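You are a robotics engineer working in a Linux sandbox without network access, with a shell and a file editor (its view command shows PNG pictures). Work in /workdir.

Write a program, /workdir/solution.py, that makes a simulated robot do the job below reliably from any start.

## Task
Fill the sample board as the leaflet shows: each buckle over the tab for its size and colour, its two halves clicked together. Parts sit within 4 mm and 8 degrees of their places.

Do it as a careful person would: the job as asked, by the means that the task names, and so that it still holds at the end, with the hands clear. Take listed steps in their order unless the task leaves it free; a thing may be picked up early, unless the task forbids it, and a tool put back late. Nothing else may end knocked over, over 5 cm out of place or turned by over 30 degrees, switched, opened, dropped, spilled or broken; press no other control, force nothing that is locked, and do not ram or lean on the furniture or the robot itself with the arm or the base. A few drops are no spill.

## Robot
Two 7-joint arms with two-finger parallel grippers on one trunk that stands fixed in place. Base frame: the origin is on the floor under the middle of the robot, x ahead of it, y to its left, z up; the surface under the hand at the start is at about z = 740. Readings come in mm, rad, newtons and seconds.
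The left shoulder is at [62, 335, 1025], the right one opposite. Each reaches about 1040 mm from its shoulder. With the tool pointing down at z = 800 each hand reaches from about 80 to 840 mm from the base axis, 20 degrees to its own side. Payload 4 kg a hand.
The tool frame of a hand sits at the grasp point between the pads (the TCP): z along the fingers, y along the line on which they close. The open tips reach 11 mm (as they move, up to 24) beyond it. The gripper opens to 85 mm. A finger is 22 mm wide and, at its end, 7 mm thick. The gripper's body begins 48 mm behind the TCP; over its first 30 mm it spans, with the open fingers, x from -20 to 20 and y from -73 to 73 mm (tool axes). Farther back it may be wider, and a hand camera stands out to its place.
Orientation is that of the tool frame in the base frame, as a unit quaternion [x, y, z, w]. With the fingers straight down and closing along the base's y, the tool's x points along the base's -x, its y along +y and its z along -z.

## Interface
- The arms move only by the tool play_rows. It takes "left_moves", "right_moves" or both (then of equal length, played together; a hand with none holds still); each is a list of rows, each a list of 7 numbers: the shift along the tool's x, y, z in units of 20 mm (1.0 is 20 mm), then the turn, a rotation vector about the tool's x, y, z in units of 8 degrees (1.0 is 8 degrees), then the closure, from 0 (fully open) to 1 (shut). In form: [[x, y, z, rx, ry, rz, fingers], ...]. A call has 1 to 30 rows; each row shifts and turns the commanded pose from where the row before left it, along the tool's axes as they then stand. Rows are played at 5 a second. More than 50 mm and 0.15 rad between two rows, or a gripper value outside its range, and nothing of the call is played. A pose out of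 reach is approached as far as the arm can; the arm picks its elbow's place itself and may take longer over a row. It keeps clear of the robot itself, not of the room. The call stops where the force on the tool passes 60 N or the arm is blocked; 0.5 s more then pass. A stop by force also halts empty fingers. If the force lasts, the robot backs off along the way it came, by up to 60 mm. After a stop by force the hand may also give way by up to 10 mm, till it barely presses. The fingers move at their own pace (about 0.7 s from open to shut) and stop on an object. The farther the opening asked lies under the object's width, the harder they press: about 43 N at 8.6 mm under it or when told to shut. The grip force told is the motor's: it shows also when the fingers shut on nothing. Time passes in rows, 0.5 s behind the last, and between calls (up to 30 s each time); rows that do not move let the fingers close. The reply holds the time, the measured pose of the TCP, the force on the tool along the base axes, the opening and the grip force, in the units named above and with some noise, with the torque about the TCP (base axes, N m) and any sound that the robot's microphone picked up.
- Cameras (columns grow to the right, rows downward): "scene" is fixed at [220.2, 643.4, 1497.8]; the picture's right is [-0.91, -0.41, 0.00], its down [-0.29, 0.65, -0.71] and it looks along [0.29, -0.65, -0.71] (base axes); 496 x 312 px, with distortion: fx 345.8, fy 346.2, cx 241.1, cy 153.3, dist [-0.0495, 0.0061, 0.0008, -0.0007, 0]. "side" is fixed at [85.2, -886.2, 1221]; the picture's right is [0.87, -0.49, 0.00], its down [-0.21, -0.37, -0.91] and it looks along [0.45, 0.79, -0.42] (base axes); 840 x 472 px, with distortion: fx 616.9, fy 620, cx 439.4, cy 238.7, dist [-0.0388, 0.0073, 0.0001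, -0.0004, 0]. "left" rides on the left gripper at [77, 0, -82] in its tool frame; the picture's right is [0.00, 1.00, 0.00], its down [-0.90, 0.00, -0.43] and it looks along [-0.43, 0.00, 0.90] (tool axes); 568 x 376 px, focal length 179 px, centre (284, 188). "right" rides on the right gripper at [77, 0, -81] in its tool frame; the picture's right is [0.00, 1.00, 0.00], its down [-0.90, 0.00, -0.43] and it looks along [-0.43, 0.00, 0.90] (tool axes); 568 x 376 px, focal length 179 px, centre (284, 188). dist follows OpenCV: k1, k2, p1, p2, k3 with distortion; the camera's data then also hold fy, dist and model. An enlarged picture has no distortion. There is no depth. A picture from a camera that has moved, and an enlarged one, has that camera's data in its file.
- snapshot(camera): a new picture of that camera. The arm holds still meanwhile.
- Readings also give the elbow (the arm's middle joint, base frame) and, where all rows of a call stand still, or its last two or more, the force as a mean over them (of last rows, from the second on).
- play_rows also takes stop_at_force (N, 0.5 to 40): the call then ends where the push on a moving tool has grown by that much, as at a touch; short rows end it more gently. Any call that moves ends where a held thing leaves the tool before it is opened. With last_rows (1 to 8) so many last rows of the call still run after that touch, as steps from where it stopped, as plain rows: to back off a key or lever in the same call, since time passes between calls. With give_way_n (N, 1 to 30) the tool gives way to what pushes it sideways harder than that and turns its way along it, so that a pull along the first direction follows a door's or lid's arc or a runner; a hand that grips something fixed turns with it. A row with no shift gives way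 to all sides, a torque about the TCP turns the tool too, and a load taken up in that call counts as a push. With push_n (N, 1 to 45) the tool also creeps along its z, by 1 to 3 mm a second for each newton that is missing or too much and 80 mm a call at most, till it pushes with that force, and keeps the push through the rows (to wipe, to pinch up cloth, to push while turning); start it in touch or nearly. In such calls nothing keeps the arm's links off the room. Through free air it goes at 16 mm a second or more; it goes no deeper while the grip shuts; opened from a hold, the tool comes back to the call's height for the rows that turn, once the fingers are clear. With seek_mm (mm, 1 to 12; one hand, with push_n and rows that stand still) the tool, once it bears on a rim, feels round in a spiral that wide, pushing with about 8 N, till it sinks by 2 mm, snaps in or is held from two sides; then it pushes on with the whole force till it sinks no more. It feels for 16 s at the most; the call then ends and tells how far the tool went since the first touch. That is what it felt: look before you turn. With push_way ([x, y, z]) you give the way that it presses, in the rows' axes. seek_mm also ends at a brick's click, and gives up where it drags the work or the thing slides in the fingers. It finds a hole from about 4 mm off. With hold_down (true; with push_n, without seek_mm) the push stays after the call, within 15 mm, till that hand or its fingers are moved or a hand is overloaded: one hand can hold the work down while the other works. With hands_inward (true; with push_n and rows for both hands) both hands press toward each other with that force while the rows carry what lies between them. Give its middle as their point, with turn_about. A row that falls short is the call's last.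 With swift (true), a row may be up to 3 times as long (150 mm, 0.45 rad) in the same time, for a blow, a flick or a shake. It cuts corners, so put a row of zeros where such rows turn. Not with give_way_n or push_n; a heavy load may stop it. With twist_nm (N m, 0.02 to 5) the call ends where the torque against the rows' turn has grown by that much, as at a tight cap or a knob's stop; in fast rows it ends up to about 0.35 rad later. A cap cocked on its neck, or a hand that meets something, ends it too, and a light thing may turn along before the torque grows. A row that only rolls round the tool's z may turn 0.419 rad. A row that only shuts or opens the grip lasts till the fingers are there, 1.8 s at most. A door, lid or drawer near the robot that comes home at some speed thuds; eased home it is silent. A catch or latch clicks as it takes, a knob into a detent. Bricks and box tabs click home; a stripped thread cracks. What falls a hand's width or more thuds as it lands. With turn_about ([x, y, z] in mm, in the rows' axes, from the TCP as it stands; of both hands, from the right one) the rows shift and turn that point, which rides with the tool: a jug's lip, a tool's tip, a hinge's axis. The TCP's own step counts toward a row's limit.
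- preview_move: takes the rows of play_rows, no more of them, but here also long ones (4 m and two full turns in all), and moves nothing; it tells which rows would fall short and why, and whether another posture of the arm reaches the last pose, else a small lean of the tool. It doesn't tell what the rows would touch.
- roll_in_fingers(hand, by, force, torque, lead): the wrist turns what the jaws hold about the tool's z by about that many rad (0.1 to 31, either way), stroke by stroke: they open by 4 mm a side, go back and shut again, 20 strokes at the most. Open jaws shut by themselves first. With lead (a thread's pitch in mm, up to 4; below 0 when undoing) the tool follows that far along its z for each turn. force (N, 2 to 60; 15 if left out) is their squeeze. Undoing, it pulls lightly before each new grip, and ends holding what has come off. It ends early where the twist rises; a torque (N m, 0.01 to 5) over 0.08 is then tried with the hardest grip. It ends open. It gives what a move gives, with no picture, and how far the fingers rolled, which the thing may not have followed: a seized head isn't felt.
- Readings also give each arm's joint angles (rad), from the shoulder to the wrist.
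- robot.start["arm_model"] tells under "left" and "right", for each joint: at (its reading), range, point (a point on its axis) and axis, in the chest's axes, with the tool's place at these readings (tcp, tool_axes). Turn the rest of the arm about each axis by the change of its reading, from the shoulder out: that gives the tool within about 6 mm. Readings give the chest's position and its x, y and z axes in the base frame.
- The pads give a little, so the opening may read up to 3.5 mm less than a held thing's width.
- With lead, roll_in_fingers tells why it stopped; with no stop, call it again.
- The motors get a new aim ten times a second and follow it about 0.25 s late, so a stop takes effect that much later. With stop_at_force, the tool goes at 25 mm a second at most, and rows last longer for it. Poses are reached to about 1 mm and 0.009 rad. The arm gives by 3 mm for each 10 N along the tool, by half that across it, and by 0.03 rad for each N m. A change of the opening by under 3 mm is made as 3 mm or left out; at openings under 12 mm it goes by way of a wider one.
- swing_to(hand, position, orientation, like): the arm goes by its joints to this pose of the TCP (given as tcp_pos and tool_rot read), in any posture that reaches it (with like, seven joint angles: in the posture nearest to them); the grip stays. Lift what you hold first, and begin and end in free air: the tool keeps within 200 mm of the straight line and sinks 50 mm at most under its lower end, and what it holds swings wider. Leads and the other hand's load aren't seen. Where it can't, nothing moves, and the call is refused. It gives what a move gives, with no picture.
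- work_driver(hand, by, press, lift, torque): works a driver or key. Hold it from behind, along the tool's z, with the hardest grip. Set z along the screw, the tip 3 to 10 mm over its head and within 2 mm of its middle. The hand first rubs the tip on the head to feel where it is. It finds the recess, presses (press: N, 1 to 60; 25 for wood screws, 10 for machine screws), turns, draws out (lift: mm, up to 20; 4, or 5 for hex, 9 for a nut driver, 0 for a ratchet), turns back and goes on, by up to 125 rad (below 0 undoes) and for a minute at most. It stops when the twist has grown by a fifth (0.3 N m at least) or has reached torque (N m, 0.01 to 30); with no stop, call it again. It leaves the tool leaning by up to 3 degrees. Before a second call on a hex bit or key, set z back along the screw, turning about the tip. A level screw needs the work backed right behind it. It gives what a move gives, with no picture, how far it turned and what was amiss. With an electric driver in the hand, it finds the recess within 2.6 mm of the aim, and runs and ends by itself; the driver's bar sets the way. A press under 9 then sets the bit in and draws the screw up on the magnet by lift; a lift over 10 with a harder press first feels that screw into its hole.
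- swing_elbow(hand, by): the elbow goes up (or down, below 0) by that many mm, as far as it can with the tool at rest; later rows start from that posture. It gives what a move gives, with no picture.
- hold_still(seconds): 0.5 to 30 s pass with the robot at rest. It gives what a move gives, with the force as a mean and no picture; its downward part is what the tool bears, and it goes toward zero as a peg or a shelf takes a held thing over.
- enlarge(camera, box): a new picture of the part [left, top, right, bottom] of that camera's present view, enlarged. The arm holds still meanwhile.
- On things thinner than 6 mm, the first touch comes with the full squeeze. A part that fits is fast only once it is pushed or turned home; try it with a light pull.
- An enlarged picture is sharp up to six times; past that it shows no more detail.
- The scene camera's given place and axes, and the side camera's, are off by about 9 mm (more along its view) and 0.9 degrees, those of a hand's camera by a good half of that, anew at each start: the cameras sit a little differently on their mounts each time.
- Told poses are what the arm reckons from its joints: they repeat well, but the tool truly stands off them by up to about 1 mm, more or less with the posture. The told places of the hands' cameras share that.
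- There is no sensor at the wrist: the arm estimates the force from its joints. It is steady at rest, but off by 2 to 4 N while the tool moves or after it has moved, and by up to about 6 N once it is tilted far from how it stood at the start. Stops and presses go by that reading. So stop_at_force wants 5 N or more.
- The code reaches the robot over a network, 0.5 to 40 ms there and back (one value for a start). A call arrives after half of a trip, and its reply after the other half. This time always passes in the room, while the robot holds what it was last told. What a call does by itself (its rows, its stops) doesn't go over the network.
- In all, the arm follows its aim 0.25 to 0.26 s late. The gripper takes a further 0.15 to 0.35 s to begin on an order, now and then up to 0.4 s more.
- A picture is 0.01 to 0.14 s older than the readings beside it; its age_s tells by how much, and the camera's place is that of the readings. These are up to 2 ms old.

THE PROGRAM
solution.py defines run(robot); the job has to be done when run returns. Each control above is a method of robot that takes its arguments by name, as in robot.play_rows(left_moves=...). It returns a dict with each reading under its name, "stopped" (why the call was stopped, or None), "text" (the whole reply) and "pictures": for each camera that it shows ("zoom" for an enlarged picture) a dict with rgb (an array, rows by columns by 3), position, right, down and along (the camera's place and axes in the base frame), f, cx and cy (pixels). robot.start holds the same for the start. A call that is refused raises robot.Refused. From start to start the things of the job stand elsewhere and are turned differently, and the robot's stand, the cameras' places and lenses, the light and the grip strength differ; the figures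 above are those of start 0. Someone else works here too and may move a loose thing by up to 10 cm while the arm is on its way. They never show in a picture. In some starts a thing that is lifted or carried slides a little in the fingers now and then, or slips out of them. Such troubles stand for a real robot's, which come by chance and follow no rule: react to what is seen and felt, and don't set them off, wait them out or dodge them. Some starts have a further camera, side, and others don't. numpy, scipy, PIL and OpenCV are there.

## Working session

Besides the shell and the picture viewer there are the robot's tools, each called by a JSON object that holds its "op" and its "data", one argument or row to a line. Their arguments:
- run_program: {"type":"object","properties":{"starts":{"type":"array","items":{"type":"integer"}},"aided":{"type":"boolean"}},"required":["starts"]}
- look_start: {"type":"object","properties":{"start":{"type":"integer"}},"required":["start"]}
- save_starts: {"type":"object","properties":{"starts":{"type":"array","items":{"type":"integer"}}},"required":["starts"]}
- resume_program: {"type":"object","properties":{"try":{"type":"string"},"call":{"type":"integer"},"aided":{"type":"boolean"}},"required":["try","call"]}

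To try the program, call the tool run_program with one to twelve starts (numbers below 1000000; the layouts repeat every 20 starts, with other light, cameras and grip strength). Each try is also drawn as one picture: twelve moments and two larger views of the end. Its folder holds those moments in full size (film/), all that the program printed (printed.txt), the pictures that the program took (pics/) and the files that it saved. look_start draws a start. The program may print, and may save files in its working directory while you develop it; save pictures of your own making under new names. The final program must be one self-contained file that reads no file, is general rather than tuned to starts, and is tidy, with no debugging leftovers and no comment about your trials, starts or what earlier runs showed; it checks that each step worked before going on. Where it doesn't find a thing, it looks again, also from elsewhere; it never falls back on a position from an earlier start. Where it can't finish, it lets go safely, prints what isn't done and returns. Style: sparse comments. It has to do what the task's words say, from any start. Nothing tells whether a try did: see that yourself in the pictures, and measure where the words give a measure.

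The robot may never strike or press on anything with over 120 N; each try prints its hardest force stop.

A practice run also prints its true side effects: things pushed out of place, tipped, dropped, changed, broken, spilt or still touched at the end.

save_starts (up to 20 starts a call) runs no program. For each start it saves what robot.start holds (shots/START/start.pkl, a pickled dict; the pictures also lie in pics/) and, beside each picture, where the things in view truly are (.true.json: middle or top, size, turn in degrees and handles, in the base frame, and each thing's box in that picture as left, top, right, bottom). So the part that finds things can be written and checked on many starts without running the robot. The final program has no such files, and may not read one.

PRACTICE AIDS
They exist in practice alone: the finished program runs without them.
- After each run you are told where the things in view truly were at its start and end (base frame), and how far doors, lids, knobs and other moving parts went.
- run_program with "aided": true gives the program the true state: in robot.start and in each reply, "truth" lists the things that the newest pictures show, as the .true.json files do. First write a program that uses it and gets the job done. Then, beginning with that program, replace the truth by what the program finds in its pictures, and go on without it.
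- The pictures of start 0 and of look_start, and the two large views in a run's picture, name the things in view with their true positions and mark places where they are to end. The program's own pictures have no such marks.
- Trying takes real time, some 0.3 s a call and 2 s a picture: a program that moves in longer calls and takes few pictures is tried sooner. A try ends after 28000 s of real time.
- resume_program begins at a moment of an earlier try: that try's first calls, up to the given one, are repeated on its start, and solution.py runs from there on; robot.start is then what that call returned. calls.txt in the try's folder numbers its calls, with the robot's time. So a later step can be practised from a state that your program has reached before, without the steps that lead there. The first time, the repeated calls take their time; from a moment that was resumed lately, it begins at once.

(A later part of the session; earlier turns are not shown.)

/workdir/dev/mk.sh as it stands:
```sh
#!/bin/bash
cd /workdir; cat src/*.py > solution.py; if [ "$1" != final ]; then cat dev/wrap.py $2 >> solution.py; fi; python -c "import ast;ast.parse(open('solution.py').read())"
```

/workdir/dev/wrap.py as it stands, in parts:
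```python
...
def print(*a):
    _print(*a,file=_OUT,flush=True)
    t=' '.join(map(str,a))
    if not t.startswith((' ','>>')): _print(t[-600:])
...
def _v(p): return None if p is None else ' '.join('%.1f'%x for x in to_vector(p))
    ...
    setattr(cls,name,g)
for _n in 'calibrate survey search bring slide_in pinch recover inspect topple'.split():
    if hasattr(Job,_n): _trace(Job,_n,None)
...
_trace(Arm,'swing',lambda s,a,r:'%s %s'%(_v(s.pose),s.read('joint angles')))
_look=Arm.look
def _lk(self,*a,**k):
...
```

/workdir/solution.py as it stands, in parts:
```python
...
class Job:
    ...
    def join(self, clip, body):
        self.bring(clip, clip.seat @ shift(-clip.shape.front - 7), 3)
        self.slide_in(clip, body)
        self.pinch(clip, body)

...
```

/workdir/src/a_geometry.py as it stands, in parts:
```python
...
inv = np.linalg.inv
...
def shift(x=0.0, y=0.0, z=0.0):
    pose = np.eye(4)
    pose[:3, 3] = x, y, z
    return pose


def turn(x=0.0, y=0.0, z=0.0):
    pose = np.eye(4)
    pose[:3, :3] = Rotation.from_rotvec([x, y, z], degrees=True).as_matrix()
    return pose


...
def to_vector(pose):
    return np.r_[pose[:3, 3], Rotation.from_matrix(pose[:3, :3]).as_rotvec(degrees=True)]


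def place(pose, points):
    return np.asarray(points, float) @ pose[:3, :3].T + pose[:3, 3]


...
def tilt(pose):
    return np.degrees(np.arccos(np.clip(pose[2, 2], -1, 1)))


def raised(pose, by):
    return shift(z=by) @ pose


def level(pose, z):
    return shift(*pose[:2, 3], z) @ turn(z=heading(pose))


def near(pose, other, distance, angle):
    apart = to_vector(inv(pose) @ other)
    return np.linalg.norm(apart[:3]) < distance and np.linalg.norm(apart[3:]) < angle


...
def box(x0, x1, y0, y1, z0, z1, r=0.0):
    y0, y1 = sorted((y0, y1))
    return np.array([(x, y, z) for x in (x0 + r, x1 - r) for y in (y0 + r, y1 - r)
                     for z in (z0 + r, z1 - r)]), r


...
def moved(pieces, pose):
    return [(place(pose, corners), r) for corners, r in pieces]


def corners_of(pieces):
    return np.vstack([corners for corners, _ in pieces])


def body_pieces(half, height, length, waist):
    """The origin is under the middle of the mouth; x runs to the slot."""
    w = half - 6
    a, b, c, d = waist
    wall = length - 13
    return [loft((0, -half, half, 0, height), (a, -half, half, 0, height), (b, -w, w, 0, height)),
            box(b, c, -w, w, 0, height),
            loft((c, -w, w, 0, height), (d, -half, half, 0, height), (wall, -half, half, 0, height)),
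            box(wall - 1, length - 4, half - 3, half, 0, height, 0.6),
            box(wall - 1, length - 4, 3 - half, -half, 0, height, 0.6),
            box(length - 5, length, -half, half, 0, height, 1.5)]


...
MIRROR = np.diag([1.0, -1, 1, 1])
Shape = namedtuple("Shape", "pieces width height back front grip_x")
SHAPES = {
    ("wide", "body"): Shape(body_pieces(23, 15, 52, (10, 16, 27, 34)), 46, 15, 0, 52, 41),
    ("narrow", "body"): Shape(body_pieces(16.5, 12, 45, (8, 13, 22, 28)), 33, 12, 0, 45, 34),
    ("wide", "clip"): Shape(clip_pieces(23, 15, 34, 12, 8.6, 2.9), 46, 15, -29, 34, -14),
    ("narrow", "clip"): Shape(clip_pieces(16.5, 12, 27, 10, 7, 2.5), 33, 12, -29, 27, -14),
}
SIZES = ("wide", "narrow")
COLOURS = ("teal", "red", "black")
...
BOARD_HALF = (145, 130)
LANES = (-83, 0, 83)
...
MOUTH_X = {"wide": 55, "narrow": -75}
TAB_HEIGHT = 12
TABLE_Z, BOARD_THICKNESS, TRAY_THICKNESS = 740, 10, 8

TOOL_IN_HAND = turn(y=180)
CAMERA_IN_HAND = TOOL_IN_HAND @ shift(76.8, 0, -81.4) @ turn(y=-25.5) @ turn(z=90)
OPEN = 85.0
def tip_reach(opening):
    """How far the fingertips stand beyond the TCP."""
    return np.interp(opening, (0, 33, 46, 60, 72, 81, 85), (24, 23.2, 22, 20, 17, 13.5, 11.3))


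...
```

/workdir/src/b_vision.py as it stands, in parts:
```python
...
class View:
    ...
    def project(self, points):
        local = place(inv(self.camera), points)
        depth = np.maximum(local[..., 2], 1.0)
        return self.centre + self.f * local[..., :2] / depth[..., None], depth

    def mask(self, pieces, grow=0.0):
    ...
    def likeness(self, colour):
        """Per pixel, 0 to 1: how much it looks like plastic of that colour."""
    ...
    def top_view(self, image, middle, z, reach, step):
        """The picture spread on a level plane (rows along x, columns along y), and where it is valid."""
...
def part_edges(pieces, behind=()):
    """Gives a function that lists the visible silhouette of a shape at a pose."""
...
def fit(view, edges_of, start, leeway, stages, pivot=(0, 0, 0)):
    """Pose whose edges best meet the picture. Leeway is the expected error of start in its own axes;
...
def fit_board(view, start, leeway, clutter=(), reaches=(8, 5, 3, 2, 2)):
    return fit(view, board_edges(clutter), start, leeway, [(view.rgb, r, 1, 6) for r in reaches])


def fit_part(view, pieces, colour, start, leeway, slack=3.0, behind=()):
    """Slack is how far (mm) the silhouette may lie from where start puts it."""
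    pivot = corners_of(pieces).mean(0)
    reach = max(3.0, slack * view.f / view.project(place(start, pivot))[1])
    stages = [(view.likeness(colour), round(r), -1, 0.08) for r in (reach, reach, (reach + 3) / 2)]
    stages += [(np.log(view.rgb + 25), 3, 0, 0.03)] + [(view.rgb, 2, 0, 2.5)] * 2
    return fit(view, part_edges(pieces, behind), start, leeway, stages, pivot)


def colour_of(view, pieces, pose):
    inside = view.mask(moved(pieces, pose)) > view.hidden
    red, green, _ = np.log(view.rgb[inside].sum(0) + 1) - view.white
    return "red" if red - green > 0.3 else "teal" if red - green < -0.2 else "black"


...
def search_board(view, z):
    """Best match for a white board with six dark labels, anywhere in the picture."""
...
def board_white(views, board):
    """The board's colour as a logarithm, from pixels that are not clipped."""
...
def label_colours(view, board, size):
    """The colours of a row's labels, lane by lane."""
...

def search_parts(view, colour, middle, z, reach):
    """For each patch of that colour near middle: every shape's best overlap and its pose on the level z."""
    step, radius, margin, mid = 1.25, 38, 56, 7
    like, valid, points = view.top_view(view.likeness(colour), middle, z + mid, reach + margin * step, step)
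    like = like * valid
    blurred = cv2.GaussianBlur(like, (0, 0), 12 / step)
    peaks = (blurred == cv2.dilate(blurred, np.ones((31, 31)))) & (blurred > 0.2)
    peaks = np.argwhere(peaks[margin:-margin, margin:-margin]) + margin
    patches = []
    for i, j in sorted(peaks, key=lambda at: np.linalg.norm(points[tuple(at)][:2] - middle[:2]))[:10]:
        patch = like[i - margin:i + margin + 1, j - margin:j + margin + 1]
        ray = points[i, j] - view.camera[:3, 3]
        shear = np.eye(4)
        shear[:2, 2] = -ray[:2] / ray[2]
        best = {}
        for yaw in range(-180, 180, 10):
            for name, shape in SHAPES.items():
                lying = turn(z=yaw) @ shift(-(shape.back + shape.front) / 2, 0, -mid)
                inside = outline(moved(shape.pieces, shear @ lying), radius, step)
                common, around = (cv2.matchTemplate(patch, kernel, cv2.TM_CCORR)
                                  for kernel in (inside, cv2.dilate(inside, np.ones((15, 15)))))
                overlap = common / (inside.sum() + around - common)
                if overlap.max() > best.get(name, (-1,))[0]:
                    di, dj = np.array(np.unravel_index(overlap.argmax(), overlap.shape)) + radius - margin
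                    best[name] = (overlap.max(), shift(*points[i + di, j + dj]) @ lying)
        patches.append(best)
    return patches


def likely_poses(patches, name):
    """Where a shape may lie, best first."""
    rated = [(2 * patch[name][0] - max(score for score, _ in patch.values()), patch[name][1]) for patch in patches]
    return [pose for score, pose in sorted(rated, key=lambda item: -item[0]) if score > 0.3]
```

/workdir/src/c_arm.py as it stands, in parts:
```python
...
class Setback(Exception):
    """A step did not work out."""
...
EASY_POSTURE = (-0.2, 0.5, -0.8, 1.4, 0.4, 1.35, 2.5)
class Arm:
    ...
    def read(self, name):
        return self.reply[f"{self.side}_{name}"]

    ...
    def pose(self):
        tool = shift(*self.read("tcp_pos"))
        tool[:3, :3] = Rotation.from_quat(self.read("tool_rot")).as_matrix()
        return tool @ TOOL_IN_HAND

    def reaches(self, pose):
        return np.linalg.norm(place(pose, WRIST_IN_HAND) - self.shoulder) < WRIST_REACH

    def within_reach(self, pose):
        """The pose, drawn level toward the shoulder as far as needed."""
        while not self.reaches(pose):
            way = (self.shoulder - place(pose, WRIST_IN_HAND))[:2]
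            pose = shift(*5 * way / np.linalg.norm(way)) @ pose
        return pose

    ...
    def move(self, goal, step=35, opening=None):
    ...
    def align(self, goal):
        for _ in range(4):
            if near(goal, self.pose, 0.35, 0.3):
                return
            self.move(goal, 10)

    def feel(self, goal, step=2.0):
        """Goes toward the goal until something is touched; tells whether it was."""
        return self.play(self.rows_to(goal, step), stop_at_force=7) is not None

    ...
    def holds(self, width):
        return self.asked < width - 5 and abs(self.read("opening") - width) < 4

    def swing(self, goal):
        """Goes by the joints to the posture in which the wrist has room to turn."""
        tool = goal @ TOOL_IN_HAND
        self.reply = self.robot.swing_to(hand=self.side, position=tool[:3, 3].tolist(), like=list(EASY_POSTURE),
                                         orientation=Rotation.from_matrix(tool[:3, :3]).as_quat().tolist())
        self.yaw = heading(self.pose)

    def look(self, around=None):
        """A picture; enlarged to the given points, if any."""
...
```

View /workdir/dev/a.png

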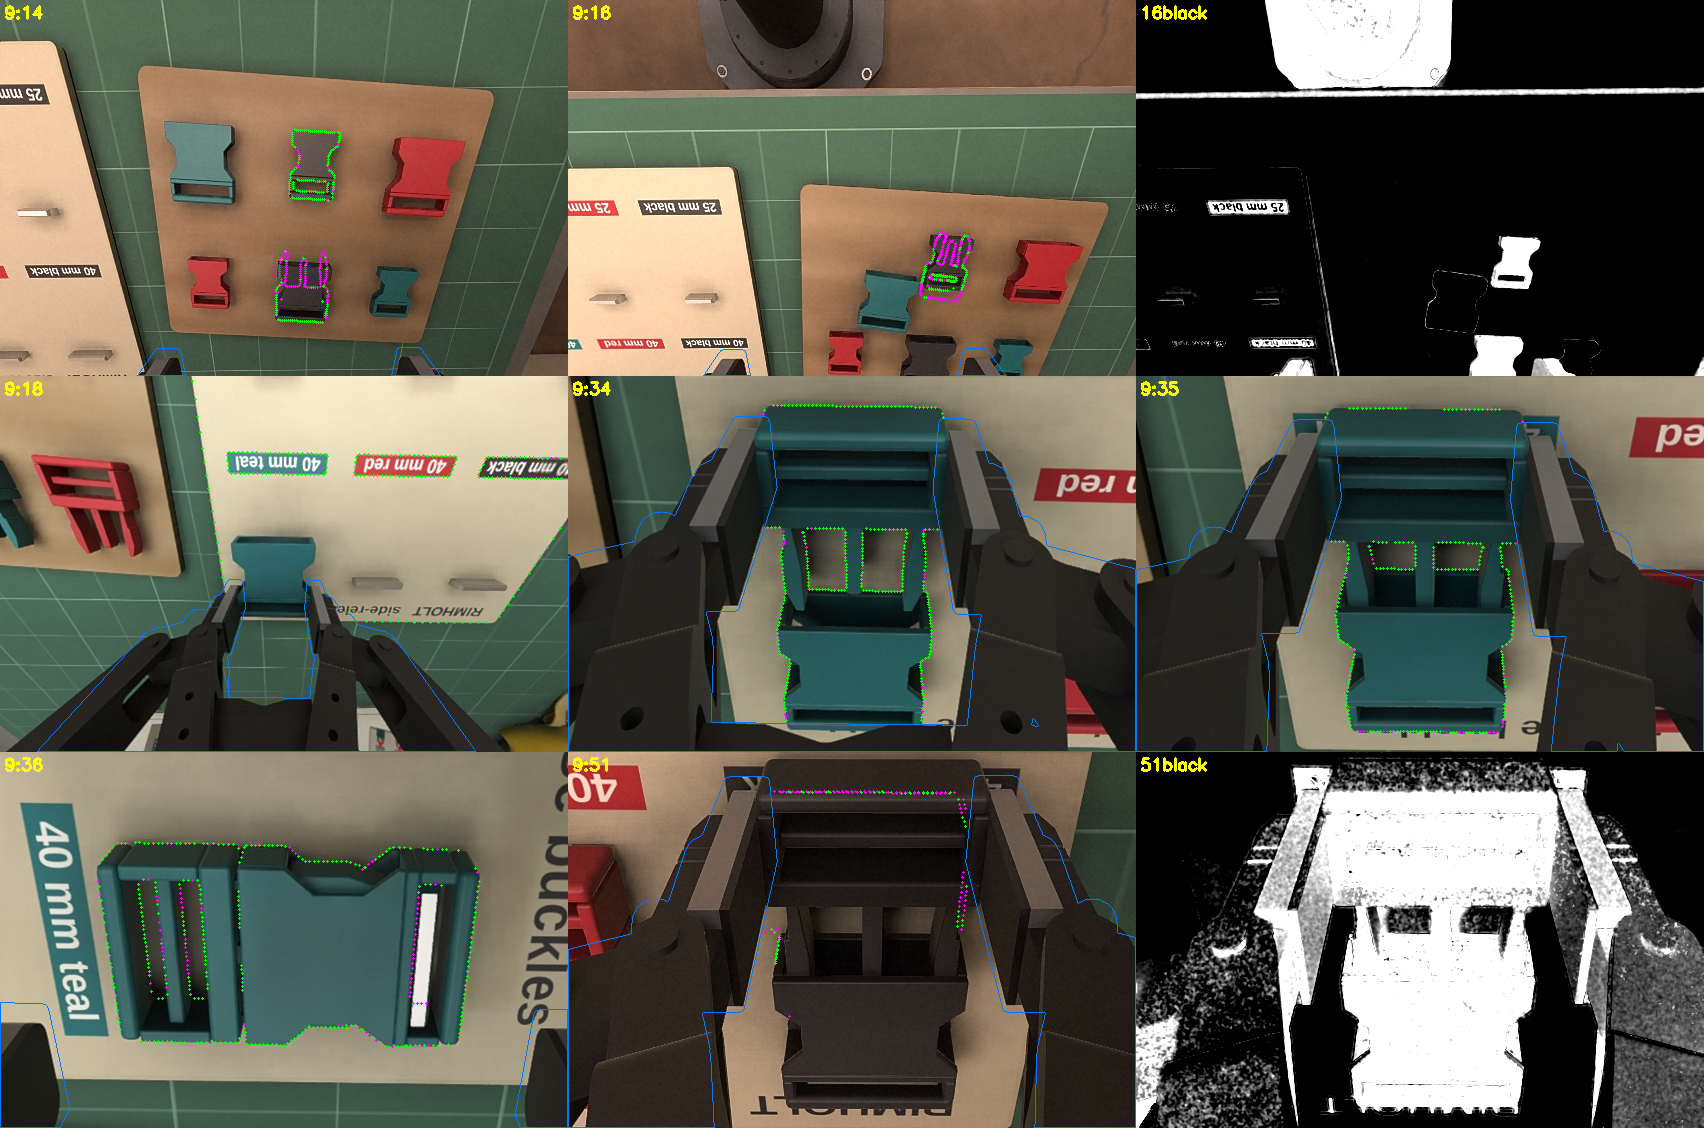

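```bash
cd /workdir; python - <<'E'
s=open('/workdir/src/b_vision.py').read()
a=s.index('def fit_part'); b=s.index('def colour_of')
s=s[:a]+'''def fit_part(view, pieces, colour, start, leeway, slack, behind=()):
    """Slack is how far the silhouette may lie from where start puts it."""
    pivot = corners_of(pieces).mean(0)
    reach = max(3.0, slack * view.f / view.project(place(start, pivot))[1])
    edges, log = part_edges(pieces, behind), np.log(view.rgb + 25)
    fine = [(log, 3, 0, 0.03), (view.rgb, 2, 0, 2.5), (view.rgb, 2, 0, 2.5)]
    by_colour = [(view.likeness(colour), round(r), -1, 0.08) for r in (reach, reach, (reach + 3) / 2)]
    by_contrast = [(log, round(r), 0, 0.03) for r in (0.7 * reach, (reach + 3) / 3)]
    seen = fit(view, edges, start, leeway, by_colour + fine, pivot)
    if seen.support > 0.85:
        return seen
    return max(seen, fit(view, edges, start, leeway, by_contrast + fine, pivot), key=lambda each: each.support)


'''+s[b:]
s=s.replace("def search_parts(view, colour, middle, z, reach):","def search_parts(view, colour, middle, z, reach, known):")
s=s.replace("    like, valid, points = view.top_view(view.likeness(colour), middle, z + mid, reach + margin * step, step)",
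"    like = view.likeness(colour) * (1 - view.mask(known))\n    like, valid, points = view.top_view(like, middle, z + mid, reach + margin * step, step)")
open('/workdir/src/b_vision.py','w').write(s)
s=open('/workdir/src/a_geometry.py').read()
s=s.replace('''def body_pieces(''','''def overlap(pieces, others):
    """Whether two shapes meet when seen from above."""
    ours, theirs = ([cv2.convexHull(corners[:, :2].astype(np.float32)) for corners, _ in shape]
                    for shape in (pieces, others))
    return any(cv2.intersectConvexConvex(a, b)[0] > 0 for a in ours for b in theirs)


def body_pieces(''')
s=s.replace('''Shape = namedtuple("Shape", "pieces width height back front grip_x")''','''Shape = namedtuple("Shape", "pieces width height back front")''')
s=s.replace(", 0, 52, 41)",", 0, 52)").replace(", 0, 45, 34)",", 0, 45)").replace(", -29, 34, -14)",", -29, 34)").replace(", -29, 27, -14)",", -29, 27)")
s=s.replace("TAB_HEIGHT = 12\n","TAB_HEIGHT = 12\nTABS = [box(x - 3, x + 3, y - half, y + half, 0, TAB_HEIGHT) for x, half in ((98, 19), (-39, 12.5)) for y in LANES]\n")
open('/workdir/src/a_geometry.py','w').write(s)
s=open('/workdir/src/c_arm.py').read()
s=s.replace('''    def swing(self''','''    def centre_on(self, held):
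        """A held part lies midway between the fingers, which tells the camera's sideways error."""
        self.mount = self.mount @ shift(-0.6 * np.clip(held[1, 3], -1.5, 1.5))

    def swing(self''')
open('/workdir/src/c_arm.py','w').write(s)
E
cat > src/d_task.py <<'E'
# Parts and grips

class Grip(namedtuple("Grip", "x y sideways span room")):
    """Where the fingers take a part, in its axes; room is the gap beside each open finger."""

    def hand(self, arm, lean, clear=2.5):
        """The hand's pose in the part's axes, with the fingertips that far above the ground."""
        clear += 11 * abs(np.sin(np.radians(lean)))
        yaw = 0 if self.sideways else 90 * arm.outward
        return shift(self.x, self.y, clear) @ turn(z=yaw) @ turn(y=-lean) @ shift(z=tip_reach(self.span))

    @property
    def opening(self):
        return self.span + 2 * self.room

    def fingers(self):
        finger = [box(-12.5, 12.5, self.span / 2, self.opening / 2 + 8.5, 0, 0)]
        return moved(finger + moved(finger, MIRROR), shift(self.x, self.y) @ turn(z=0 if self.sideways else 90))


class Part:
    def __init__(self, size, colour, kind, lane):
        self.size, self.colour, self.kind = size, colour, kind
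        self.shape = shape = SHAPES[size, kind]
        self.seat = shift(MOUTH_X[size], lane)
        self.lay_by = self.seat @ shift(-50 if kind == "body" else -shape.front - 13)
        self.mate = self.pose = None
        self.lost, self.done = True, False
        self.tries = 0
        self.blocked = []

        if kind == "body":
            x, others, front = shape.front - 11, (shape.front - 1, 5, -2), shape.front
        else:
            x, others, front = -14, (-22, -6, -31, 2), shape.front - (5 if size == "wide" else 0)
        self.usual_grips = [Grip(x, 0, True, shape.width, room) for room in (8, 3)]
        self.other_grips = [Grip(x, 0, True, shape.width, 3) for x in others]
        self.other_grips.insert(2, Grip((shape.back + front) / 2, 0, False, front - shape.back, 3))

    def __str__(self):
        return f"{self.size} {self.colour} {self.kind}"

    def pieces(self):
        return moved(self.shape.pieces, self.pose)

    def middle(self):
        return place(self.pose, ((self.shape.back + self.shape.front) / 2, 0, 0))

    def bounds(self, margin):
        s = self.shape
        half = s.width / 2 + margin
        return place(self.pose, box(s.back - margin, s.front + margin, -half, half, 0, s.height)[0])


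def gap_between(clip, body):
    """How far the clip still has to go into the body; None unless it lies in line with it."""
    x, y, z, *angles = to_vector(inv(body.pose) @ clip.pose)
    in_line = -clip.shape.front - 22 < x < 2 and abs(y) < 6 and abs(z) < 2.5 and np.linalg.norm(angles) < 9
    return -x if in_line else None


# The bench: where things are

class Bench:
    def __init__(self, robot):
        self.arms = [Arm(robot, "left"), Arm(robot, "right")]
        self.active = self.arms[1]
        self.board = self.home = None
        self.parts = []

    def use(self, arm):
        for other in self.arms:
            if other is not arm and not near(other.rest, other.pose, 20, 20):
                other.move(other.rest)
        self.active = arm

    def arms_for(self, point):
        return sorted(self.arms, key=lambda arm: np.linalg.norm(arm.shoulder - point) - 60 * (arm is self.active))

    def find_board(self, arm):
        for x, y in ((450, 60), (380, -80), (540, 150), (400, 200)):
            arm.move(arm.within_reach(shift(x, y * arm.outward, 1010)))
            view = arm.look()
            seen = fit_board(view, search_board(view, TABLE_Z + BOARD_THICKNESS), LOOSE_BOARD)
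            if seen.support > 0.6 and seen.count > 120:
                return level(seen.pose, seen.pose[2, 3])
        raise Setback("the sample board was not found")

    def calibrate(self, arm):
        """Looks at the board from several sides to learn how the camera sits on the hand."""
        self.use(arm)
        for _ in range(3):
            board = self.find_board(arm) if self.board is None else self.board
            views, fits = [], []
            for yaw, roll, pitch in ((0, 0, 12), (0, 0, -18), (45, -22, 0), (90, 0, 0), (160, 0, 8), (60, 18, 0)):
                hand = turn(z=yaw * arm.outward) @ turn(roll * arm.outward, pitch)
                aim = place(hand @ CAMERA_IN_HAND, (0, -45, 235))
                hand = shift(*board[:2, 3] - aim[:2], board[2, 3] + max(-aim[2], 130)) @ hand
                arm.move(arm.within_reach(hand))
                view = arm.look()
                seen = fit_board(view, board, LOOSE_BOARD, reaches=(12, 8, 5, 3, 2, 2))
                if seen.support < 0.7:
                    seen = fit_board(view, search_board(view, board[2, 3]), LOOSE_BOARD)
                if seen.support > 0.7 and seen.count > 120:
                    views.append(view)
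                    fits.append(seen)
            self.board = None
            if len(views) >= 4:
                mount, board, scatter = calibrate(views, fits)
                if scatter < 0.8:
                    arm.mount, self.board = mount, board
                    for view in views:
                        view.camera = view.told @ mount
                    arm.white = board_white(views, board)
                    return views[0]
        raise Setback(f"the {arm.side} camera could not be calibrated")

    def prepare(self):
        for arm in self.arms:
            if abs(arm.read("joint angles")[6] - EASY_POSTURE[6]) > 2:
                arm.swing(arm.rest)
        for arm in reversed(self.arms):
            view = self.calibrate(arm)
        self.home = self.board
        for size in SIZES:
            lanes = list(zip(label_colours(view, self.board, size), LANES))
            bodies, clips = ([Part(size, colour, kind, lane) for colour, lane in lanes] for kind in ("body", "clip"))
            for body, clip in zip(bodies, clips):
                body.mate, clip.mate = clip, body
            self.parts += bodies + clips

    def grounds(self):
        """Heights of the trays, the board and the table."""
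        return self.home[2, 3] + np.array([TRAY_THICKNESS - BOARD_THICKNESS, 0, -BOARD_THICKNESS])

    def before_leaflet(self, pose):
        x, y = (inv(self.home) @ pose)[:2, 3]
        return -260 < x < 165 and abs(y) < 520

    def on_board(self, part):
        return part.pose is not None and all(abs(place(inv(self.board), part.middle())[:2]) < BOARD_HALF)

    def neighbours(self, part, point, distance=100):
        return [other for other in self.parts
                if other is not part and not other.lost and np.linalg.norm(other.middle() - point) < distance]

    def note_board(self, pose):
        board = level(pose, self.board[2, 3])
        for part in filter(self.on_board, self.parts):
            part.pose = board @ inv(self.board) @ part.pose
        self.board = board

    def see_board(self, arm, held=()):
        """The board's pose as this hand sees it now; None if the hand had to go and look for it."""
        view = arm.look()
        clutter = [*held, *moved(TABS, self.board), *pieces_of(self.neighbours(None, self.board[:3, 3], 250))]
        seen = fit_board(view, self.board, (5, 5, 1, 0.4, 0.4, 2), clutter)
        if seen.support < 0.7 or seen.count < 40:
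            self.note_board(self.find_board(arm))
            return None
        self.note_board(seen.pose)
        return seen.pose

    def recognise(self, view, part, guess):
        """Fits the part near the guess; if it is there, its pose is noted."""
        pieces, behind = part.shape.pieces, pieces_of(self.neighbours(part, guess[:3, 3]))
        ground = min(self.grounds(), key=lambda z: abs(z - guess[2, 3]))
        seen = fit_part(view, pieces, part.colour, level(guess, ground), (6, 6, 0.7, 0.3, 0.3, 8), 4, behind)
        if seen.support < 0.75:
            free = fit_part(view, pieces, part.colour, guess, (6, 6, 8, 12, 12, 8), 6, behind)
            seen = free if free.support > seen.support + 0.1 else seen
        found = seen.support > 0.6 and colour_of(view, pieces, seen.pose) == part.colour
        if found:
            part.pose = seen.pose
        part.lost = not found
        return found

    def survey(self, spot, reach=150):
        """Looks down on a spot and notes the lost parts that lie around it."""
        arm = self.arms_for(spot)[0]
        self.use(arm)
        arm.move(arm.within_reach(shift(spot[0] + 25, spot[1], spot[2] + 165)), opening=OPEN)
        view = arm.look(spot + box(-reach, reach, -reach, reach, 0, 0)[0])
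        for colour in COLOURS:
            lost = [part for part in self.parts if part.lost and part.colour == colour]
            known = pieces_of(part for part in self.parts if part.done)
            patches = search_parts(view, colour, spot, self.grounds()[0], reach, known) if lost else []
            for part in lost:
                guesses = [] if part.pose is None else [part.pose]
                guesses += likely_poses(patches, (part.size, part.kind))[:2]
                for guess in filter(self.before_leaflet, guesses):
                    if self.recognise(view, part, guess):
                        break

    def search(self, part):
        if self.on_board(part):
            self.note_board(self.find_board(self.active))
        trays = [(-20, y) for y in ((280, -280) if part.kind == "body" else (-280, 280))]
        others = [(0, 0)] + [(x, y) for y in (150, -150, 380, -380) for x in (-110, 60)]
        spots = [place(self.home, (x, y, 0)) for x, y in trays + others]
        if part.pose is not None:
            spots.insert(0, np.r_[part.middle()[:2], self.home[2, 3]])
        for spot in spots:
            self.survey(spot)
            if not part.lost:
                part.blocked = []
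                return
        raise Setback(f"the {part} was not found")

    def seated(self, body):
        return not body.lost and near(self.board @ body.seat, body.pose, 3.5, 5)

    def free_grips(self, part):
        """The grips that leave the fingers clear of other parts and of the tabs."""
        obstacles = moved(TABS, self.board) + pieces_of(self.neighbours(part, part.middle()))
        if part.pose[2, 3] < self.board[2, 3] - 5:
            obstacles += moved([box(-BOARD_HALF[0], BOARD_HALF[0], -BOARD_HALF[1], BOARD_HALF[1], 0, 0)], self.board)
        grips = [grip for grip in part.usual_grips + part.other_grips if grip not in part.blocked]
        return [grip for grip in grips if not overlap(moved(grip.fingers(), part.pose), obstacles)] or grips


def pieces_of(parts):
    return [piece for part in parts for piece in part.pieces()]


# The job

LOOSE_BOARD = (10, 10, 6, 1.5, 1.5, 3)
HOVER = 42
CARRY = 30
LEANS = (0, 4, 8, 12, 16, 20, 24, -8, -16)
TRIES = 8


class Job(Bench):
    def plan(self, part, choices):
        """The first of the choices (grip, clearance, spot on the board) that an arm can reach."""
        for grip, clear, spot in choices:
            for lean in LEANS:
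                for arm in self.arms_for(part.middle()):
                    hand = grip.hand(arm, lean, clear)
                    poses = (part.pose @ hand, self.board @ spot @ hand)
                    if all(arm.reaches(raised(pose, up)) for pose in poses for up in (0, HOVER)):
                        return arm, grip, hand, spot
        raise Setback(f"the {part} is out of reach")

    def approach(self, part, choose, others=()):
        """Brings a hand over the part and has a close look at it and the others."""
        for _ in range(5):
            if part.lost:
                self.search(part)
            arm, grip, hand, spot = self.plan(part, choose())
            self.use(arm)
            expected = part.pose
            arm.move(raised(expected @ hand, HOVER), opening=grip.opening)
            view = arm.look(np.vstack([each.bounds(15) for each in (part, *others)]))
            if self.recognise(view, part, expected) and near(expected, part.pose, 6, 6):
                for other in others:
                    if not self.recognise(view, other, other.pose):
                        raise Setback(f"the {other} is not where it was")
                return arm, grip, hand, spot
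        raise Setback(f"the {part} could not be made out")

    def reach_down(self, arm, goal, height):
        """Lowers the open fingers past a thing of that height; tells whether they got there."""
        arm.align(raised(goal, height + 3))
        if arm.feel(goal, 3):
            short = arm.pose[2, 3] - goal[2, 3]
            arm.move(raised(arm.pose, 2 if short < 3 else 10), 5)
            return short < 3
        return True

    def take(self, arm, part, grip, hand):
        if not self.reach_down(arm, part.pose @ hand, part.shape.height - 2):
            part.blocked.append(grip)
            raise Setback(f"a finger met something beside the {part}")
        arm.grip(grip.span - 10)
        if not arm.holds(grip.span):
            part.blocked.append(grip)
            raise Setback(f"the {part} was not gripped")
        return inv(arm.pose) @ part.pose

    def let_go(self, arm, opening):
        arm.grip(opening)
        arm.move(raised(arm.pose, HOVER), 12)

    def carry(self, arm, part, grip, held, spot):
        """Takes the held part to over a spot on the board; gives the board's pose as seen from there."""
        for _ in range(3):
            arm.move(raised(self.board @ spot @ inv(held), CARRY), 25)
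            if not arm.holds(grip.span):
                raise Setback(f"the {part} slipped out")
            board = self.see_board(arm, moved(part.shape.pieces, arm.pose @ held))
            if board is not None:
                return board
        raise Setback("the sample board could not be made out")

    def see_held(self, arm, part, held):
        """The part's pose in the hand, or None."""
        part.pose = arm.pose @ held
        view = arm.look(part.bounds(14))
        seen = fit_part(view, part.shape.pieces, part.colour, view.hand @ held, (4, 2, 1, 1, 2, 1.5), 4)
        if seen.support < 0.85:
            free = fit_part(view, part.shape.pieces, part.colour, view.hand @ held, (8, 2, 8, 1, 12, 1.5), 9)
            seen = max(seen, free, key=lambda each: each.support)
        if seen.support < 0.7:
            return None
        held = inv(view.hand) @ seen.pose
        arm.centre_on(inv(view.hand) @ seen.pose @ shift(part.usual_grips[0].x))
        return held, view.hand

    def onto_tab(self, arm, body, grip, held):
        """Lowers the held body over its tab; tells whether it got down to the board."""
        for nudge in (0, 0, 1.5, -1.5):
            board = self.carry(arm, body, grip, held, body.seat)
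            sight = self.see_held(arm, body, held)
            if sight is None or not near(held, sight[0], 9, 8):
                return False
            held, hand = sight
            goal = arm.pose @ inv(hand) @ board @ body.seat @ shift(nudge) @ inv(held)
            if not arm.reaches(raised(goal, -10)) and not arm.reaches(shift(-8) @ goal):
                return False
            arm.align(raised(goal, TAB_HEIGHT + 3))
            arm.feel(raised(goal, -1.5))
            if arm.pose[2, 3] - goal[2, 3] < 3:
                return True
            arm.move(raised(arm.pose, 10), 5)
        return False

    def bring(self, part):
        """Puts a body over its tab; a clip, or a body that is badly held, goes to its lay-by."""
        def choose():
            grips = self.free_grips(part)
            direct = [grip for grip in grips if grip in part.usual_grips and part.kind == "body"]
            return [(grip, 2.5, part.seat) for grip in direct] + [(grip, 2.5, part.lay_by) for grip in grips]

        arm, grip, hand, spot = self.approach(part, choose)
        if part.kind == "body" and self.seated(part):
            return
        held = self.take(arm, part, grip, hand)
        part.lost = True
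        try:
            arm.move(raised(arm.pose, CARRY), 10)
            if spot is part.lay_by or not self.onto_tab(arm, part, grip, held):
                spot = part.lay_by
                board = self.carry(arm, part, grip, held, spot)
                arm.feel(raised(board @ spot @ inv(held), -1.5), 2.5)
        finally:
            part.pose = arm.pose @ held
        part.pose, part.lost, part.blocked = self.board @ spot, False, []
        self.let_go(arm, grip.opening)
        if spot is part.seat:
            self.recognise(arm.look(part.bounds(15)), part, part.pose)

    def slide_in(self, clip, body):
        """Slides the clip along the board into the body until its barbs meet resistance."""
        arm, grip, hand, _ = self.approach(clip, lambda: [(clip.usual_grips[0], 2.5, clip.seat)], [body])
        if gap_between(clip, body) is None or not self.seated(body):
            return
        self.take(arm, clip, grip, hand)
        view = arm.look(np.vstack([clip.bounds(8), body.bounds(8)]))
        if not self.recognise(view, clip, clip.pose):
            raise Setback(f"the {clip} could not be made out")
        arm.centre_on(inv(view.hand) @ clip.pose @ shift(grip.x))
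        z = self.board[2, 3]
        hand = raised(inv(level(clip.pose, z)) @ arm.pose, 0.3)
        entry = clip.shape.front + 3
        for gap in (entry - 13, -1):
            expected = body.pose
            if not self.recognise(view, body, expected) or not near(expected, body.pose, 4, 5):
                raise Setback(f"the {clip} did not enter its body")
            mouth = level(body.pose, z)
            now = gap_between(clip, body) or entry
            if now > gap:
                arm.align(mouth @ shift(-min(now, entry)) @ hand)
                arm.feel(mouth @ shift(-gap) @ hand)
                clip.pose = level(arm.pose @ inv(hand), z)
            if gap > 0:
                view = arm.look(np.vstack([clip.bounds(8), body.bounds(8)]))
        self.let_go(arm, grip.opening)

    def pinch(self, clip, body):
        """Presses the halves together from both ends; tells whether they are closed."""
        length = body.shape.front - clip.shape.back
        grip = Grip(body.shape.front - length / 2, 0, False, length, (OPEN - length) / 2)
        arm, _, hand, _ = self.approach(body, lambda: [(grip, 5.5, body.seat)], [clip])
        gap = gap_between(clip, body)
        if gap is None or gap > 2.4 or not self.seated(body):
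            return False
        mouth = level(body.pose, self.board[2, 3])
        for nudge in (0, 1, -1, 2, -2):
            if self.reach_down(arm, mouth @ shift(nudge - gap / 2) @ hand, body.shape.height - 8):
                break
        else:
            raise Setback(f"the fingers did not get past the {body}")
        arm.sounds.clear()
        for squeeze in (6, 12):
            arm.grip(length - squeeze)
            clicked = any("snap" in sound for sound in arm.sounds)
            if clicked:
                break
        self.let_go(arm, OPEN)
        view = arm.look(np.vstack([clip.bounds(12), body.bounds(12)]))
        if not (self.recognise(view, body, body.pose) and self.recognise(view, clip, clip.pose)):
            raise Setback(f"the {clip} could not be made out")
        gap = gap_between(clip, body)
        return gap is not None and gap < (1.2 if clicked else 0.6)

    def advance(self, part):
        """Takes the next step with a part; tells whether the part is done."""
        if part.kind == "body":
            self.bring(part)
            return self.seated(part)
        body = part.mate
        for each in (body, part):
            if each.lost:
                self.search(each)
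        if not self.seated(body):
            self.note_board(self.find_board(self.active))
            body.done = False
        elif gap_between(part, body) is None:
            self.bring(part)
        elif gap_between(part, body) > 2.4:
            self.slide_in(part, body)
        else:
            return self.pinch(part, body)
        return False

    def recover(self):
        """Sets down whatever is held and takes the hand up from the bench."""
        arm = self.active
        opening = arm.read("opening")
        if arm.holds(opening):
            arm.feel(raised(arm.pose, min(0, self.grounds()[2] + 22 - arm.pose[2, 3])), 3)
        arm.grip(opening + 8)
        arm.move(raised(arm.pose, HOVER), 12)

    def inspect(self):
        """Checks every buckle once more from above the board."""
        arm = self.arms_for(self.board[:3, 3])[0]
        self.use(arm)
        for _ in range(2):
            arm.move(arm.within_reach(self.board @ shift(40, 0, 150)), opening=OPEN)
            if self.see_board(arm) is not None:
                break
        for size in SIZES:
            row = [part for part in self.parts if part.size == size and part.done]
            view = arm.look(np.vstack([part.bounds(8) for part in row])) if row else None
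            for part in row:
                part.done = self.recognise(view, part, part.pose) and near(self.board @ part.seat, part.pose, 4, 6)

    def next_part(self):
        waiting = (part for part in self.parts if not part.done and part.tries < 2 * TRIES)
        return next((part for part in waiting if part.kind == "body" or part.mate.done), None)

    def work(self):
        self.prepare()
        for _ in range(3):
            while part := self.next_part():
                part.tries += 1
                try:
                    part.done = self.advance(part)
                except Setback as setback:
                    print(f"Trying again: {setback}")
                    self.recover()
            self.inspect()
            if not self.next_part():
                break
        self.use(None)
        print("Not done:", ", ".join(str(part) for part in self.parts if not part.done))


def run(robot):
    Job(robot).work()
E
sed -i "s/for _n in 'calibrate survey search bring slide_in pinch recover inspect topple'.split():/for _n in 'calibrate survey search bring slide_in pinch recover inspect topple find_board'.split():/" dev/wrap.py
python - <<'E'
s=open('/workdir/dev/wrap.py').read()
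s=s.replace("_look=Arm.look","_plan=Job.plan\ndef _pl(self,part,ch):\n    r=_plan(self,part,ch); print('    plan',r[0].side,tuple(r[1]),'tilt %.0f'%tilt(r[2]),'seat' if r[3] is part.seat else 'layby'); return r\nJob.plan=_pl\n_trace(Arm,'centre_on',lambda s,a,r:_v(a[0]))\n_look=Arm.look")
open('/workdir/dev/wrap.py','w').write(s)
E
dev/mk.sh
```

```text
(no output)
```

{"op": "run_program", "data": {
  "starts": [1,2,3,12],
  "aided": true
}}

```text
start 1: the program ran to its end; ended at 25 s after 9 calls; force stops 0; side effects: none; picture: runs/010_start1/film.png
truly, at the start (base frame, mm): wide black buckle body middle [605.0, 410.0, 755.0], turned -87.0 degrees; wide red buckle body middle [503.0, 487.0, 755.0], turned -87.0 degrees; wide teal buckle body middle [511.0, 323.0, 755.0], turned -87.0 degrees; narrow black buckle body middle [503.0, 405.0, 754.0], turned -87.0 degrees; narrow red buckle body middle [605.0, 328.0, 754.0], turned -87.0 degrees; narrow teal buckle body middle [597.0, 491.0, 754.0], turned -87.0 degrees; wide black buckle clip middle [482.0, -239.0, 755.0], turned -88.0 degrees; wide red buckle clip middle [578.0, -71.0, 755.0], turned -88.0 degrees; wide teal buckle clip middle [581.0, -153.0, 755.0], turned -88.0 degrees; narrow black buckle clip middle [581.0, -235.0, 754.0], turned -88.0 degrees; narrow red buckle clip middle [475.0, -157.0, 754.0], turned -88.0 degrees; narrow teal buckle clip middle [472.0, -75.0, 754.0], turned -88.0 degrees; buckle clip board middle [530.0, -155.0, 744.0], turned -88.0 degrees; buckle body board middle [553.0, 407.0, 744.0], turned -87.0 degrees; buckle sample board middle [565.0, 120.0, 751.0], turned -90.0 degrees
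truly, at the end (base frame, mm): wide black buckle body middle [605.0, 410.0, 755.0], turned -87.0 degrees; wide red buckle body middle [503.0, 487.0, 755.0], turned -87.0 degrees; wide teal buckle body middle [511.0, 323.0, 755.0], turned -87.0 degrees; narrow black buckle body middle [503.0, 405.0, 754.0], turned -87.0 degrees; narrow red buckle body middle [605.0, 328.0, 754.0], turned -87.0 degrees; narrow teal buckle body middle [597.0, 491.0, 754.0], turned -87.0 degrees; wide black buckle clip middle [482.0, -239.0, 755.0], turned -88.0 degrees; wide red buckle clip middle [578.0, -71.0, 755.0], turned -88.0 degrees; wide teal buckle clip middle [581.0, -153.0, 755.0], turned -88.0 degrees; narrow black buckle clip middle [581.0, -235.0, 754.0], turned -88.0 degrees; narrow red buckle clip middle [475.0, -157.0, 754.0], turned -88.0 degrees; narrow teal buckle clip middle [472.0, -75.0, 754.0], turned -88.0 degrees; buckle clip board middle [530.0, -155.0, 744.0], turned -88.0 degrees; buckle body board middle [553.0, 407.0, 744.0], turned -87.0 degrees; buckle sample board middle [565.0, 120.0, 751.0], turned -90.0 degrees
).work()
    ~~~~~~~~~~~~~~~^^
  File "solution.py", line 1076, in work
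    self.prepare()
    ~~~~~~~~~~~~^^
  File "solution.py", line 742, in prepare
    view = self.calibrate(arm)
  File "solution.py", line 1127, in g
    r=f(self,*a,**k)
  File "solution.py", line 712, in calibrate
    board = self.find_board(arm) if self.board is None else self.board
            ~~~~~~~~~~~~~~~^^^^^
  File "solution.py", line 1127, in g
    r=f(self,*a,**k)
  File "solution.py", line 706, in find_board
    raise Setback("the sample board was not found")
<run_path>.Setback: the sample board was not found

END sim 25 real 23 pictures 4 calls 9

start 2: the program ran to its end; ended at 782 s after 481 calls; force stops 0; side effects: none; picture: runs/010_start2/film.png
truly, at the start (base frame, mm): wide black buckle body middle [657.0, 307.0, 755.0], turned -85.0 degrees; wide red buckle body middle [552.0, 381.0, 755.0], turned -85.0 degrees; wide teal buckle body middle [566.0, 217.0, 755.0], turned -85.0 degrees; narrow black buckle body middle [556.0, 299.0, 754.0], turned -85.0 degrees; narrow red buckle body middle [660.0, 225.0, 754.0], turned -85.0 degrees; narrow teal buckle body middle [647.0, 388.0, 754.0], turned -85.0 degrees; wide black buckle clip middle [541.0, -338.0, 755.0], turned -94.0 degrees; wide red buckle clip middle [655.0, -182.0, 755.0], turned -94.0 degrees; wide teal buckle clip middle [649.0, -264.0, 755.0], turned -94.0 degrees; narrow black buckle clip middle [639.0, -345.0, 754.0], turned -94.0 degrees; narrow red buckle clip middle [543.0, -256.0, 754.0], turned -94.0 degrees; narrow teal buckle clip middle [549.0, -174.0, 754.0], turned -94.0 degrees; buckle body board middle [605.0, 303.0, 744.0], turned -85.0 degrees; buckle sample board middle [615.0, 20.0, 751.0], turned -90.0 degrees; buckle clip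 board middle [598.0, -260.0, 744.0], turned -94.0 degrees
truly, at the end (base frame, mm): wide black buckle body middle [697.0, 103.0, 757.0], turned -90.0 degrees; wide red buckle body middle [697.0, 20.0, 758.0], turned -89.0 degrees; wide teal buckle body middle [697.0, -63.0, 757.0], turned -90.0 degrees; narrow black buckle body middle [564.0, 103.0, 756.0], turned -90.0 degrees; narrow red buckle body middle [564.0, 20.0, 756.0], turned -90.0 degrees; narrow teal buckle body middle [564.0, -63.0, 756.0], turned -90.0 degrees; wide black buckle clip middle [674.0, 103.0, 757.0], turned -90.0 degrees; wide red buckle clip middle [674.0, 19.0, 758.0], turned -89.0 degrees; wide teal buckle clip middle [674.0, -63.0, 757.0], turned -90.0 degrees; narrow black buckle clip middle [540.0, 103.0, 756.0], turned -90.0 degrees; narrow red buckle clip middle [540.0, 21.0, 756.0], turned -90.0 degrees; narrow teal buckle clip middle [540.0, -62.0, 756.0], turned -90.0 degrees; buckle body board middle [605.0, 303.0, 744.0], turned -85.0 degrees; buckle clip board middle [598.0, -260.0, 744.0], turned -94.0 degrees
Not done: narrow red body, narrow red clip
END sim 782 real 656 pictures 103 calls 481

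start 3: the program ran to its end; ended at 2572 s after 1594 calls; force stops 0; side effects: none; picture: runs/010_start3/film.png
truly, at the start (base frame, mm): wide black buckle body middle [497.0, 364.0, 755.0], turned -94.0 degrees; wide red buckle body middle [405.0, 453.0, 755.0], turned -94.0 degrees; wide teal buckle body middle [394.0, 289.0, 755.0], turned -94.0 degrees; narrow black buckle body middle [396.0, 371.0, 754.0], turned -94.0 degrees; narrow red buckle body middle [488.0, 283.0, 754.0], turned -94.0 degrees; narrow teal buckle body middle [499.0, 446.0, 754.0], turned -94.0 degrees; wide black buckle clip middle [386.0, -296.0, 755.0], turned -87.0 degrees; wide red buckle clip middle [478.0, -126.0, 755.0], turned -87.0 degrees; wide teal buckle clip middle [483.0, -208.0, 755.0], turned -87.0 degrees; narrow black buckle clip middle [484.0, -290.0, 754.0], turned -87.0 degrees; narrow red buckle clip middle [378.0, -214.0, 754.0], turned -87.0 degrees; narrow teal buckle clip middle [373.0, -132.0, 754.0], turned -87.0 degrees; buckle clip board middle [433.0, -211.0, 744.0], turned -87.0 degrees; buckle sample board middle [465.0, 70.0, 751.0], turned -90.0 degrees; buckle body board middle [445.0, 368.0, 744.0], turned -94.0 degrees; leaflet middle [788.0, 99.0, 873.0], turned -73.0 degrees
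truly, at the end (base frame, mm): wide black buckle body middle [546.0, 153.0, 757.0], turned -90.0 degrees; wide red buckle body middle [545.0, 70.0, 757.0], turned -90.0 degrees; wide teal buckle body middle [547.0, -13.0, 757.0], turned -89.0 degrees; narrow black buckle body middle [413.0, 153.0, 756.0], turned -90.0 degrees; narrow red buckle body middle [414.0, 70.0, 756.0], turned -90.0 degrees; narrow teal buckle body middle [413.0, -13.0, 756.0], turned -90.0 degrees; wide black buckle clip middle [523.0, 153.0, 757.0], turned -90.0 degrees; wide red buckle clip middle [522.0, 70.0, 757.0], turned -90.0 degrees; wide teal buckle clip middle [523.0, -14.0, 757.0], turned -89.0 degrees; narrow black buckle clip middle [389.0, 153.0, 756.0], turned -90.0 degrees; narrow red buckle clip middle [390.0, 70.0, 756.0], turned -90.0 degrees; narrow teal buckle clip middle [389.0, -13.0, 756.0], turned -90.0 degrees; buckle body board middle [445.0, 368.0, 744.0], turned -94.0 degrees; buckle clip board middle [433.0, -211.0, 744.0], turned -87.0 degrees; teal cord lock barrel middle [610.0, -595.0, 764.0], turned -90.0 degrees; red cord lock barrel middle [670.0, -595.0, 764.0], turned -90.0 degrees
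Trying again: the narrow red clip could not be made out
Trying again: the narrow red clip could not be made out
Trying again: the narrow red clip could not be made out
Trying again: the narrow red clip could not be made out
Trying again: the narrow red clip could not be made out
Trying again: the narrow red clip could not be made out
Trying again: the narrow red clip could not be made out
Trying again: the narrow red clip could not be made out
Trying again: the narrow red clip could not be made out
Trying again: the narrow red clip could not be made out
Trying again: the narrow red clip could not be made out
Trying again: stopped in row 6 (left hand): the held thing left the tool; the commanded pose is now the measured one
Not done: narrow red clip
END sim 2572 real 1923 pictures 549 calls 1594

start 12: the program ran to its end; ended at 755 s after 458 calls; force stops 0; side effects: none; picture: runs/010_start12/film.png
truly, at the start (base frame, mm): wide black buckle body middle [655.0, 407.0, 755.0], turned -96.0 degrees; wide red buckle body middle [566.0, 499.0, 755.0], turned -96.0 degrees; wide teal buckle body middle [550.0, 335.0, 755.0], turned -96.0 degrees; narrow black buckle body middle [554.0, 417.0, 754.0], turned -96.0 degrees; narrow red buckle body middle [644.0, 326.0, 754.0], turned -96.0 degrees; narrow teal buckle body middle [660.0, 489.0, 754.0], turned -96.0 degrees; wide black buckle clip middle [522.0, -247.0, 755.0], turned -89.0 degrees; wide red buckle clip middle [622.0, -82.0, 755.0], turned -89.0 degrees; wide teal buckle clip middle [623.0, -164.0, 755.0], turned -89.0 degrees; narrow black buckle clip middle [620.0, -246.0, 754.0], turned -89.0 degrees; narrow red buckle clip middle [517.0, -165.0, 754.0], turned -89.0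 degrees; narrow teal buckle clip middle [516.0, -83.0, 754.0], turned -89.0 degrees; buckle clip board middle [572.0, -164.0, 744.0], turned -89.0 degrees; buckle body board middle [604.0, 413.0, 744.0], turned -96.0 degrees; buckle sample board middle [615.0, 120.0, 751.0], turned -90.0 degrees; leaflet middle [918.0, 15.0, 873.0], turned -91.0 degrees
truly, at the end (base frame, mm): wide black buckle body middle [697.0, 203.0, 758.0], turned -90.0 degrees; wide red buckle body middle [696.0, 119.0, 757.0], turned -89.0 degrees; wide teal buckle body middle [697.0, 37.0, 758.0], turned -90.0 degrees; narrow black buckle body middle [562.0, 204.0, 756.0], turned -89.0 degrees; narrow red buckle body middle [563.0, 119.0, 756.0], turned -89.0 degrees; narrow teal buckle body middle [562.0, 37.0, 756.0], turned -91.0 degrees; wide black buckle clip middle [673.0, 203.0, 758.0], turned -90.0 degrees; wide red buckle clip middle [672.0, 119.0, 757.0], turned -89.0 degrees; wide teal buckle clip middle [673.0, 38.0, 758.0], turned -90.0 degrees; narrow black buckle clip middle [538.0, 203.0, 756.0], turned -89.0 degrees; narrow red buckle clip middle [539.0, 119.0, 756.0], turned -89.0 degrees; narrow teal buckle clip middle [539.0, 37.0, 756.0], turned -91.0 degrees; buckle body board middle [604.0, 413.0, 744.0], turned -96.0 degrees; buckle clip board middle [572.0, -164.0, 744.0], turned -89.0 degrees
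Not done: narrow red body, narrow red clip
END sim 755 real 622 pictures 98 calls 458
```

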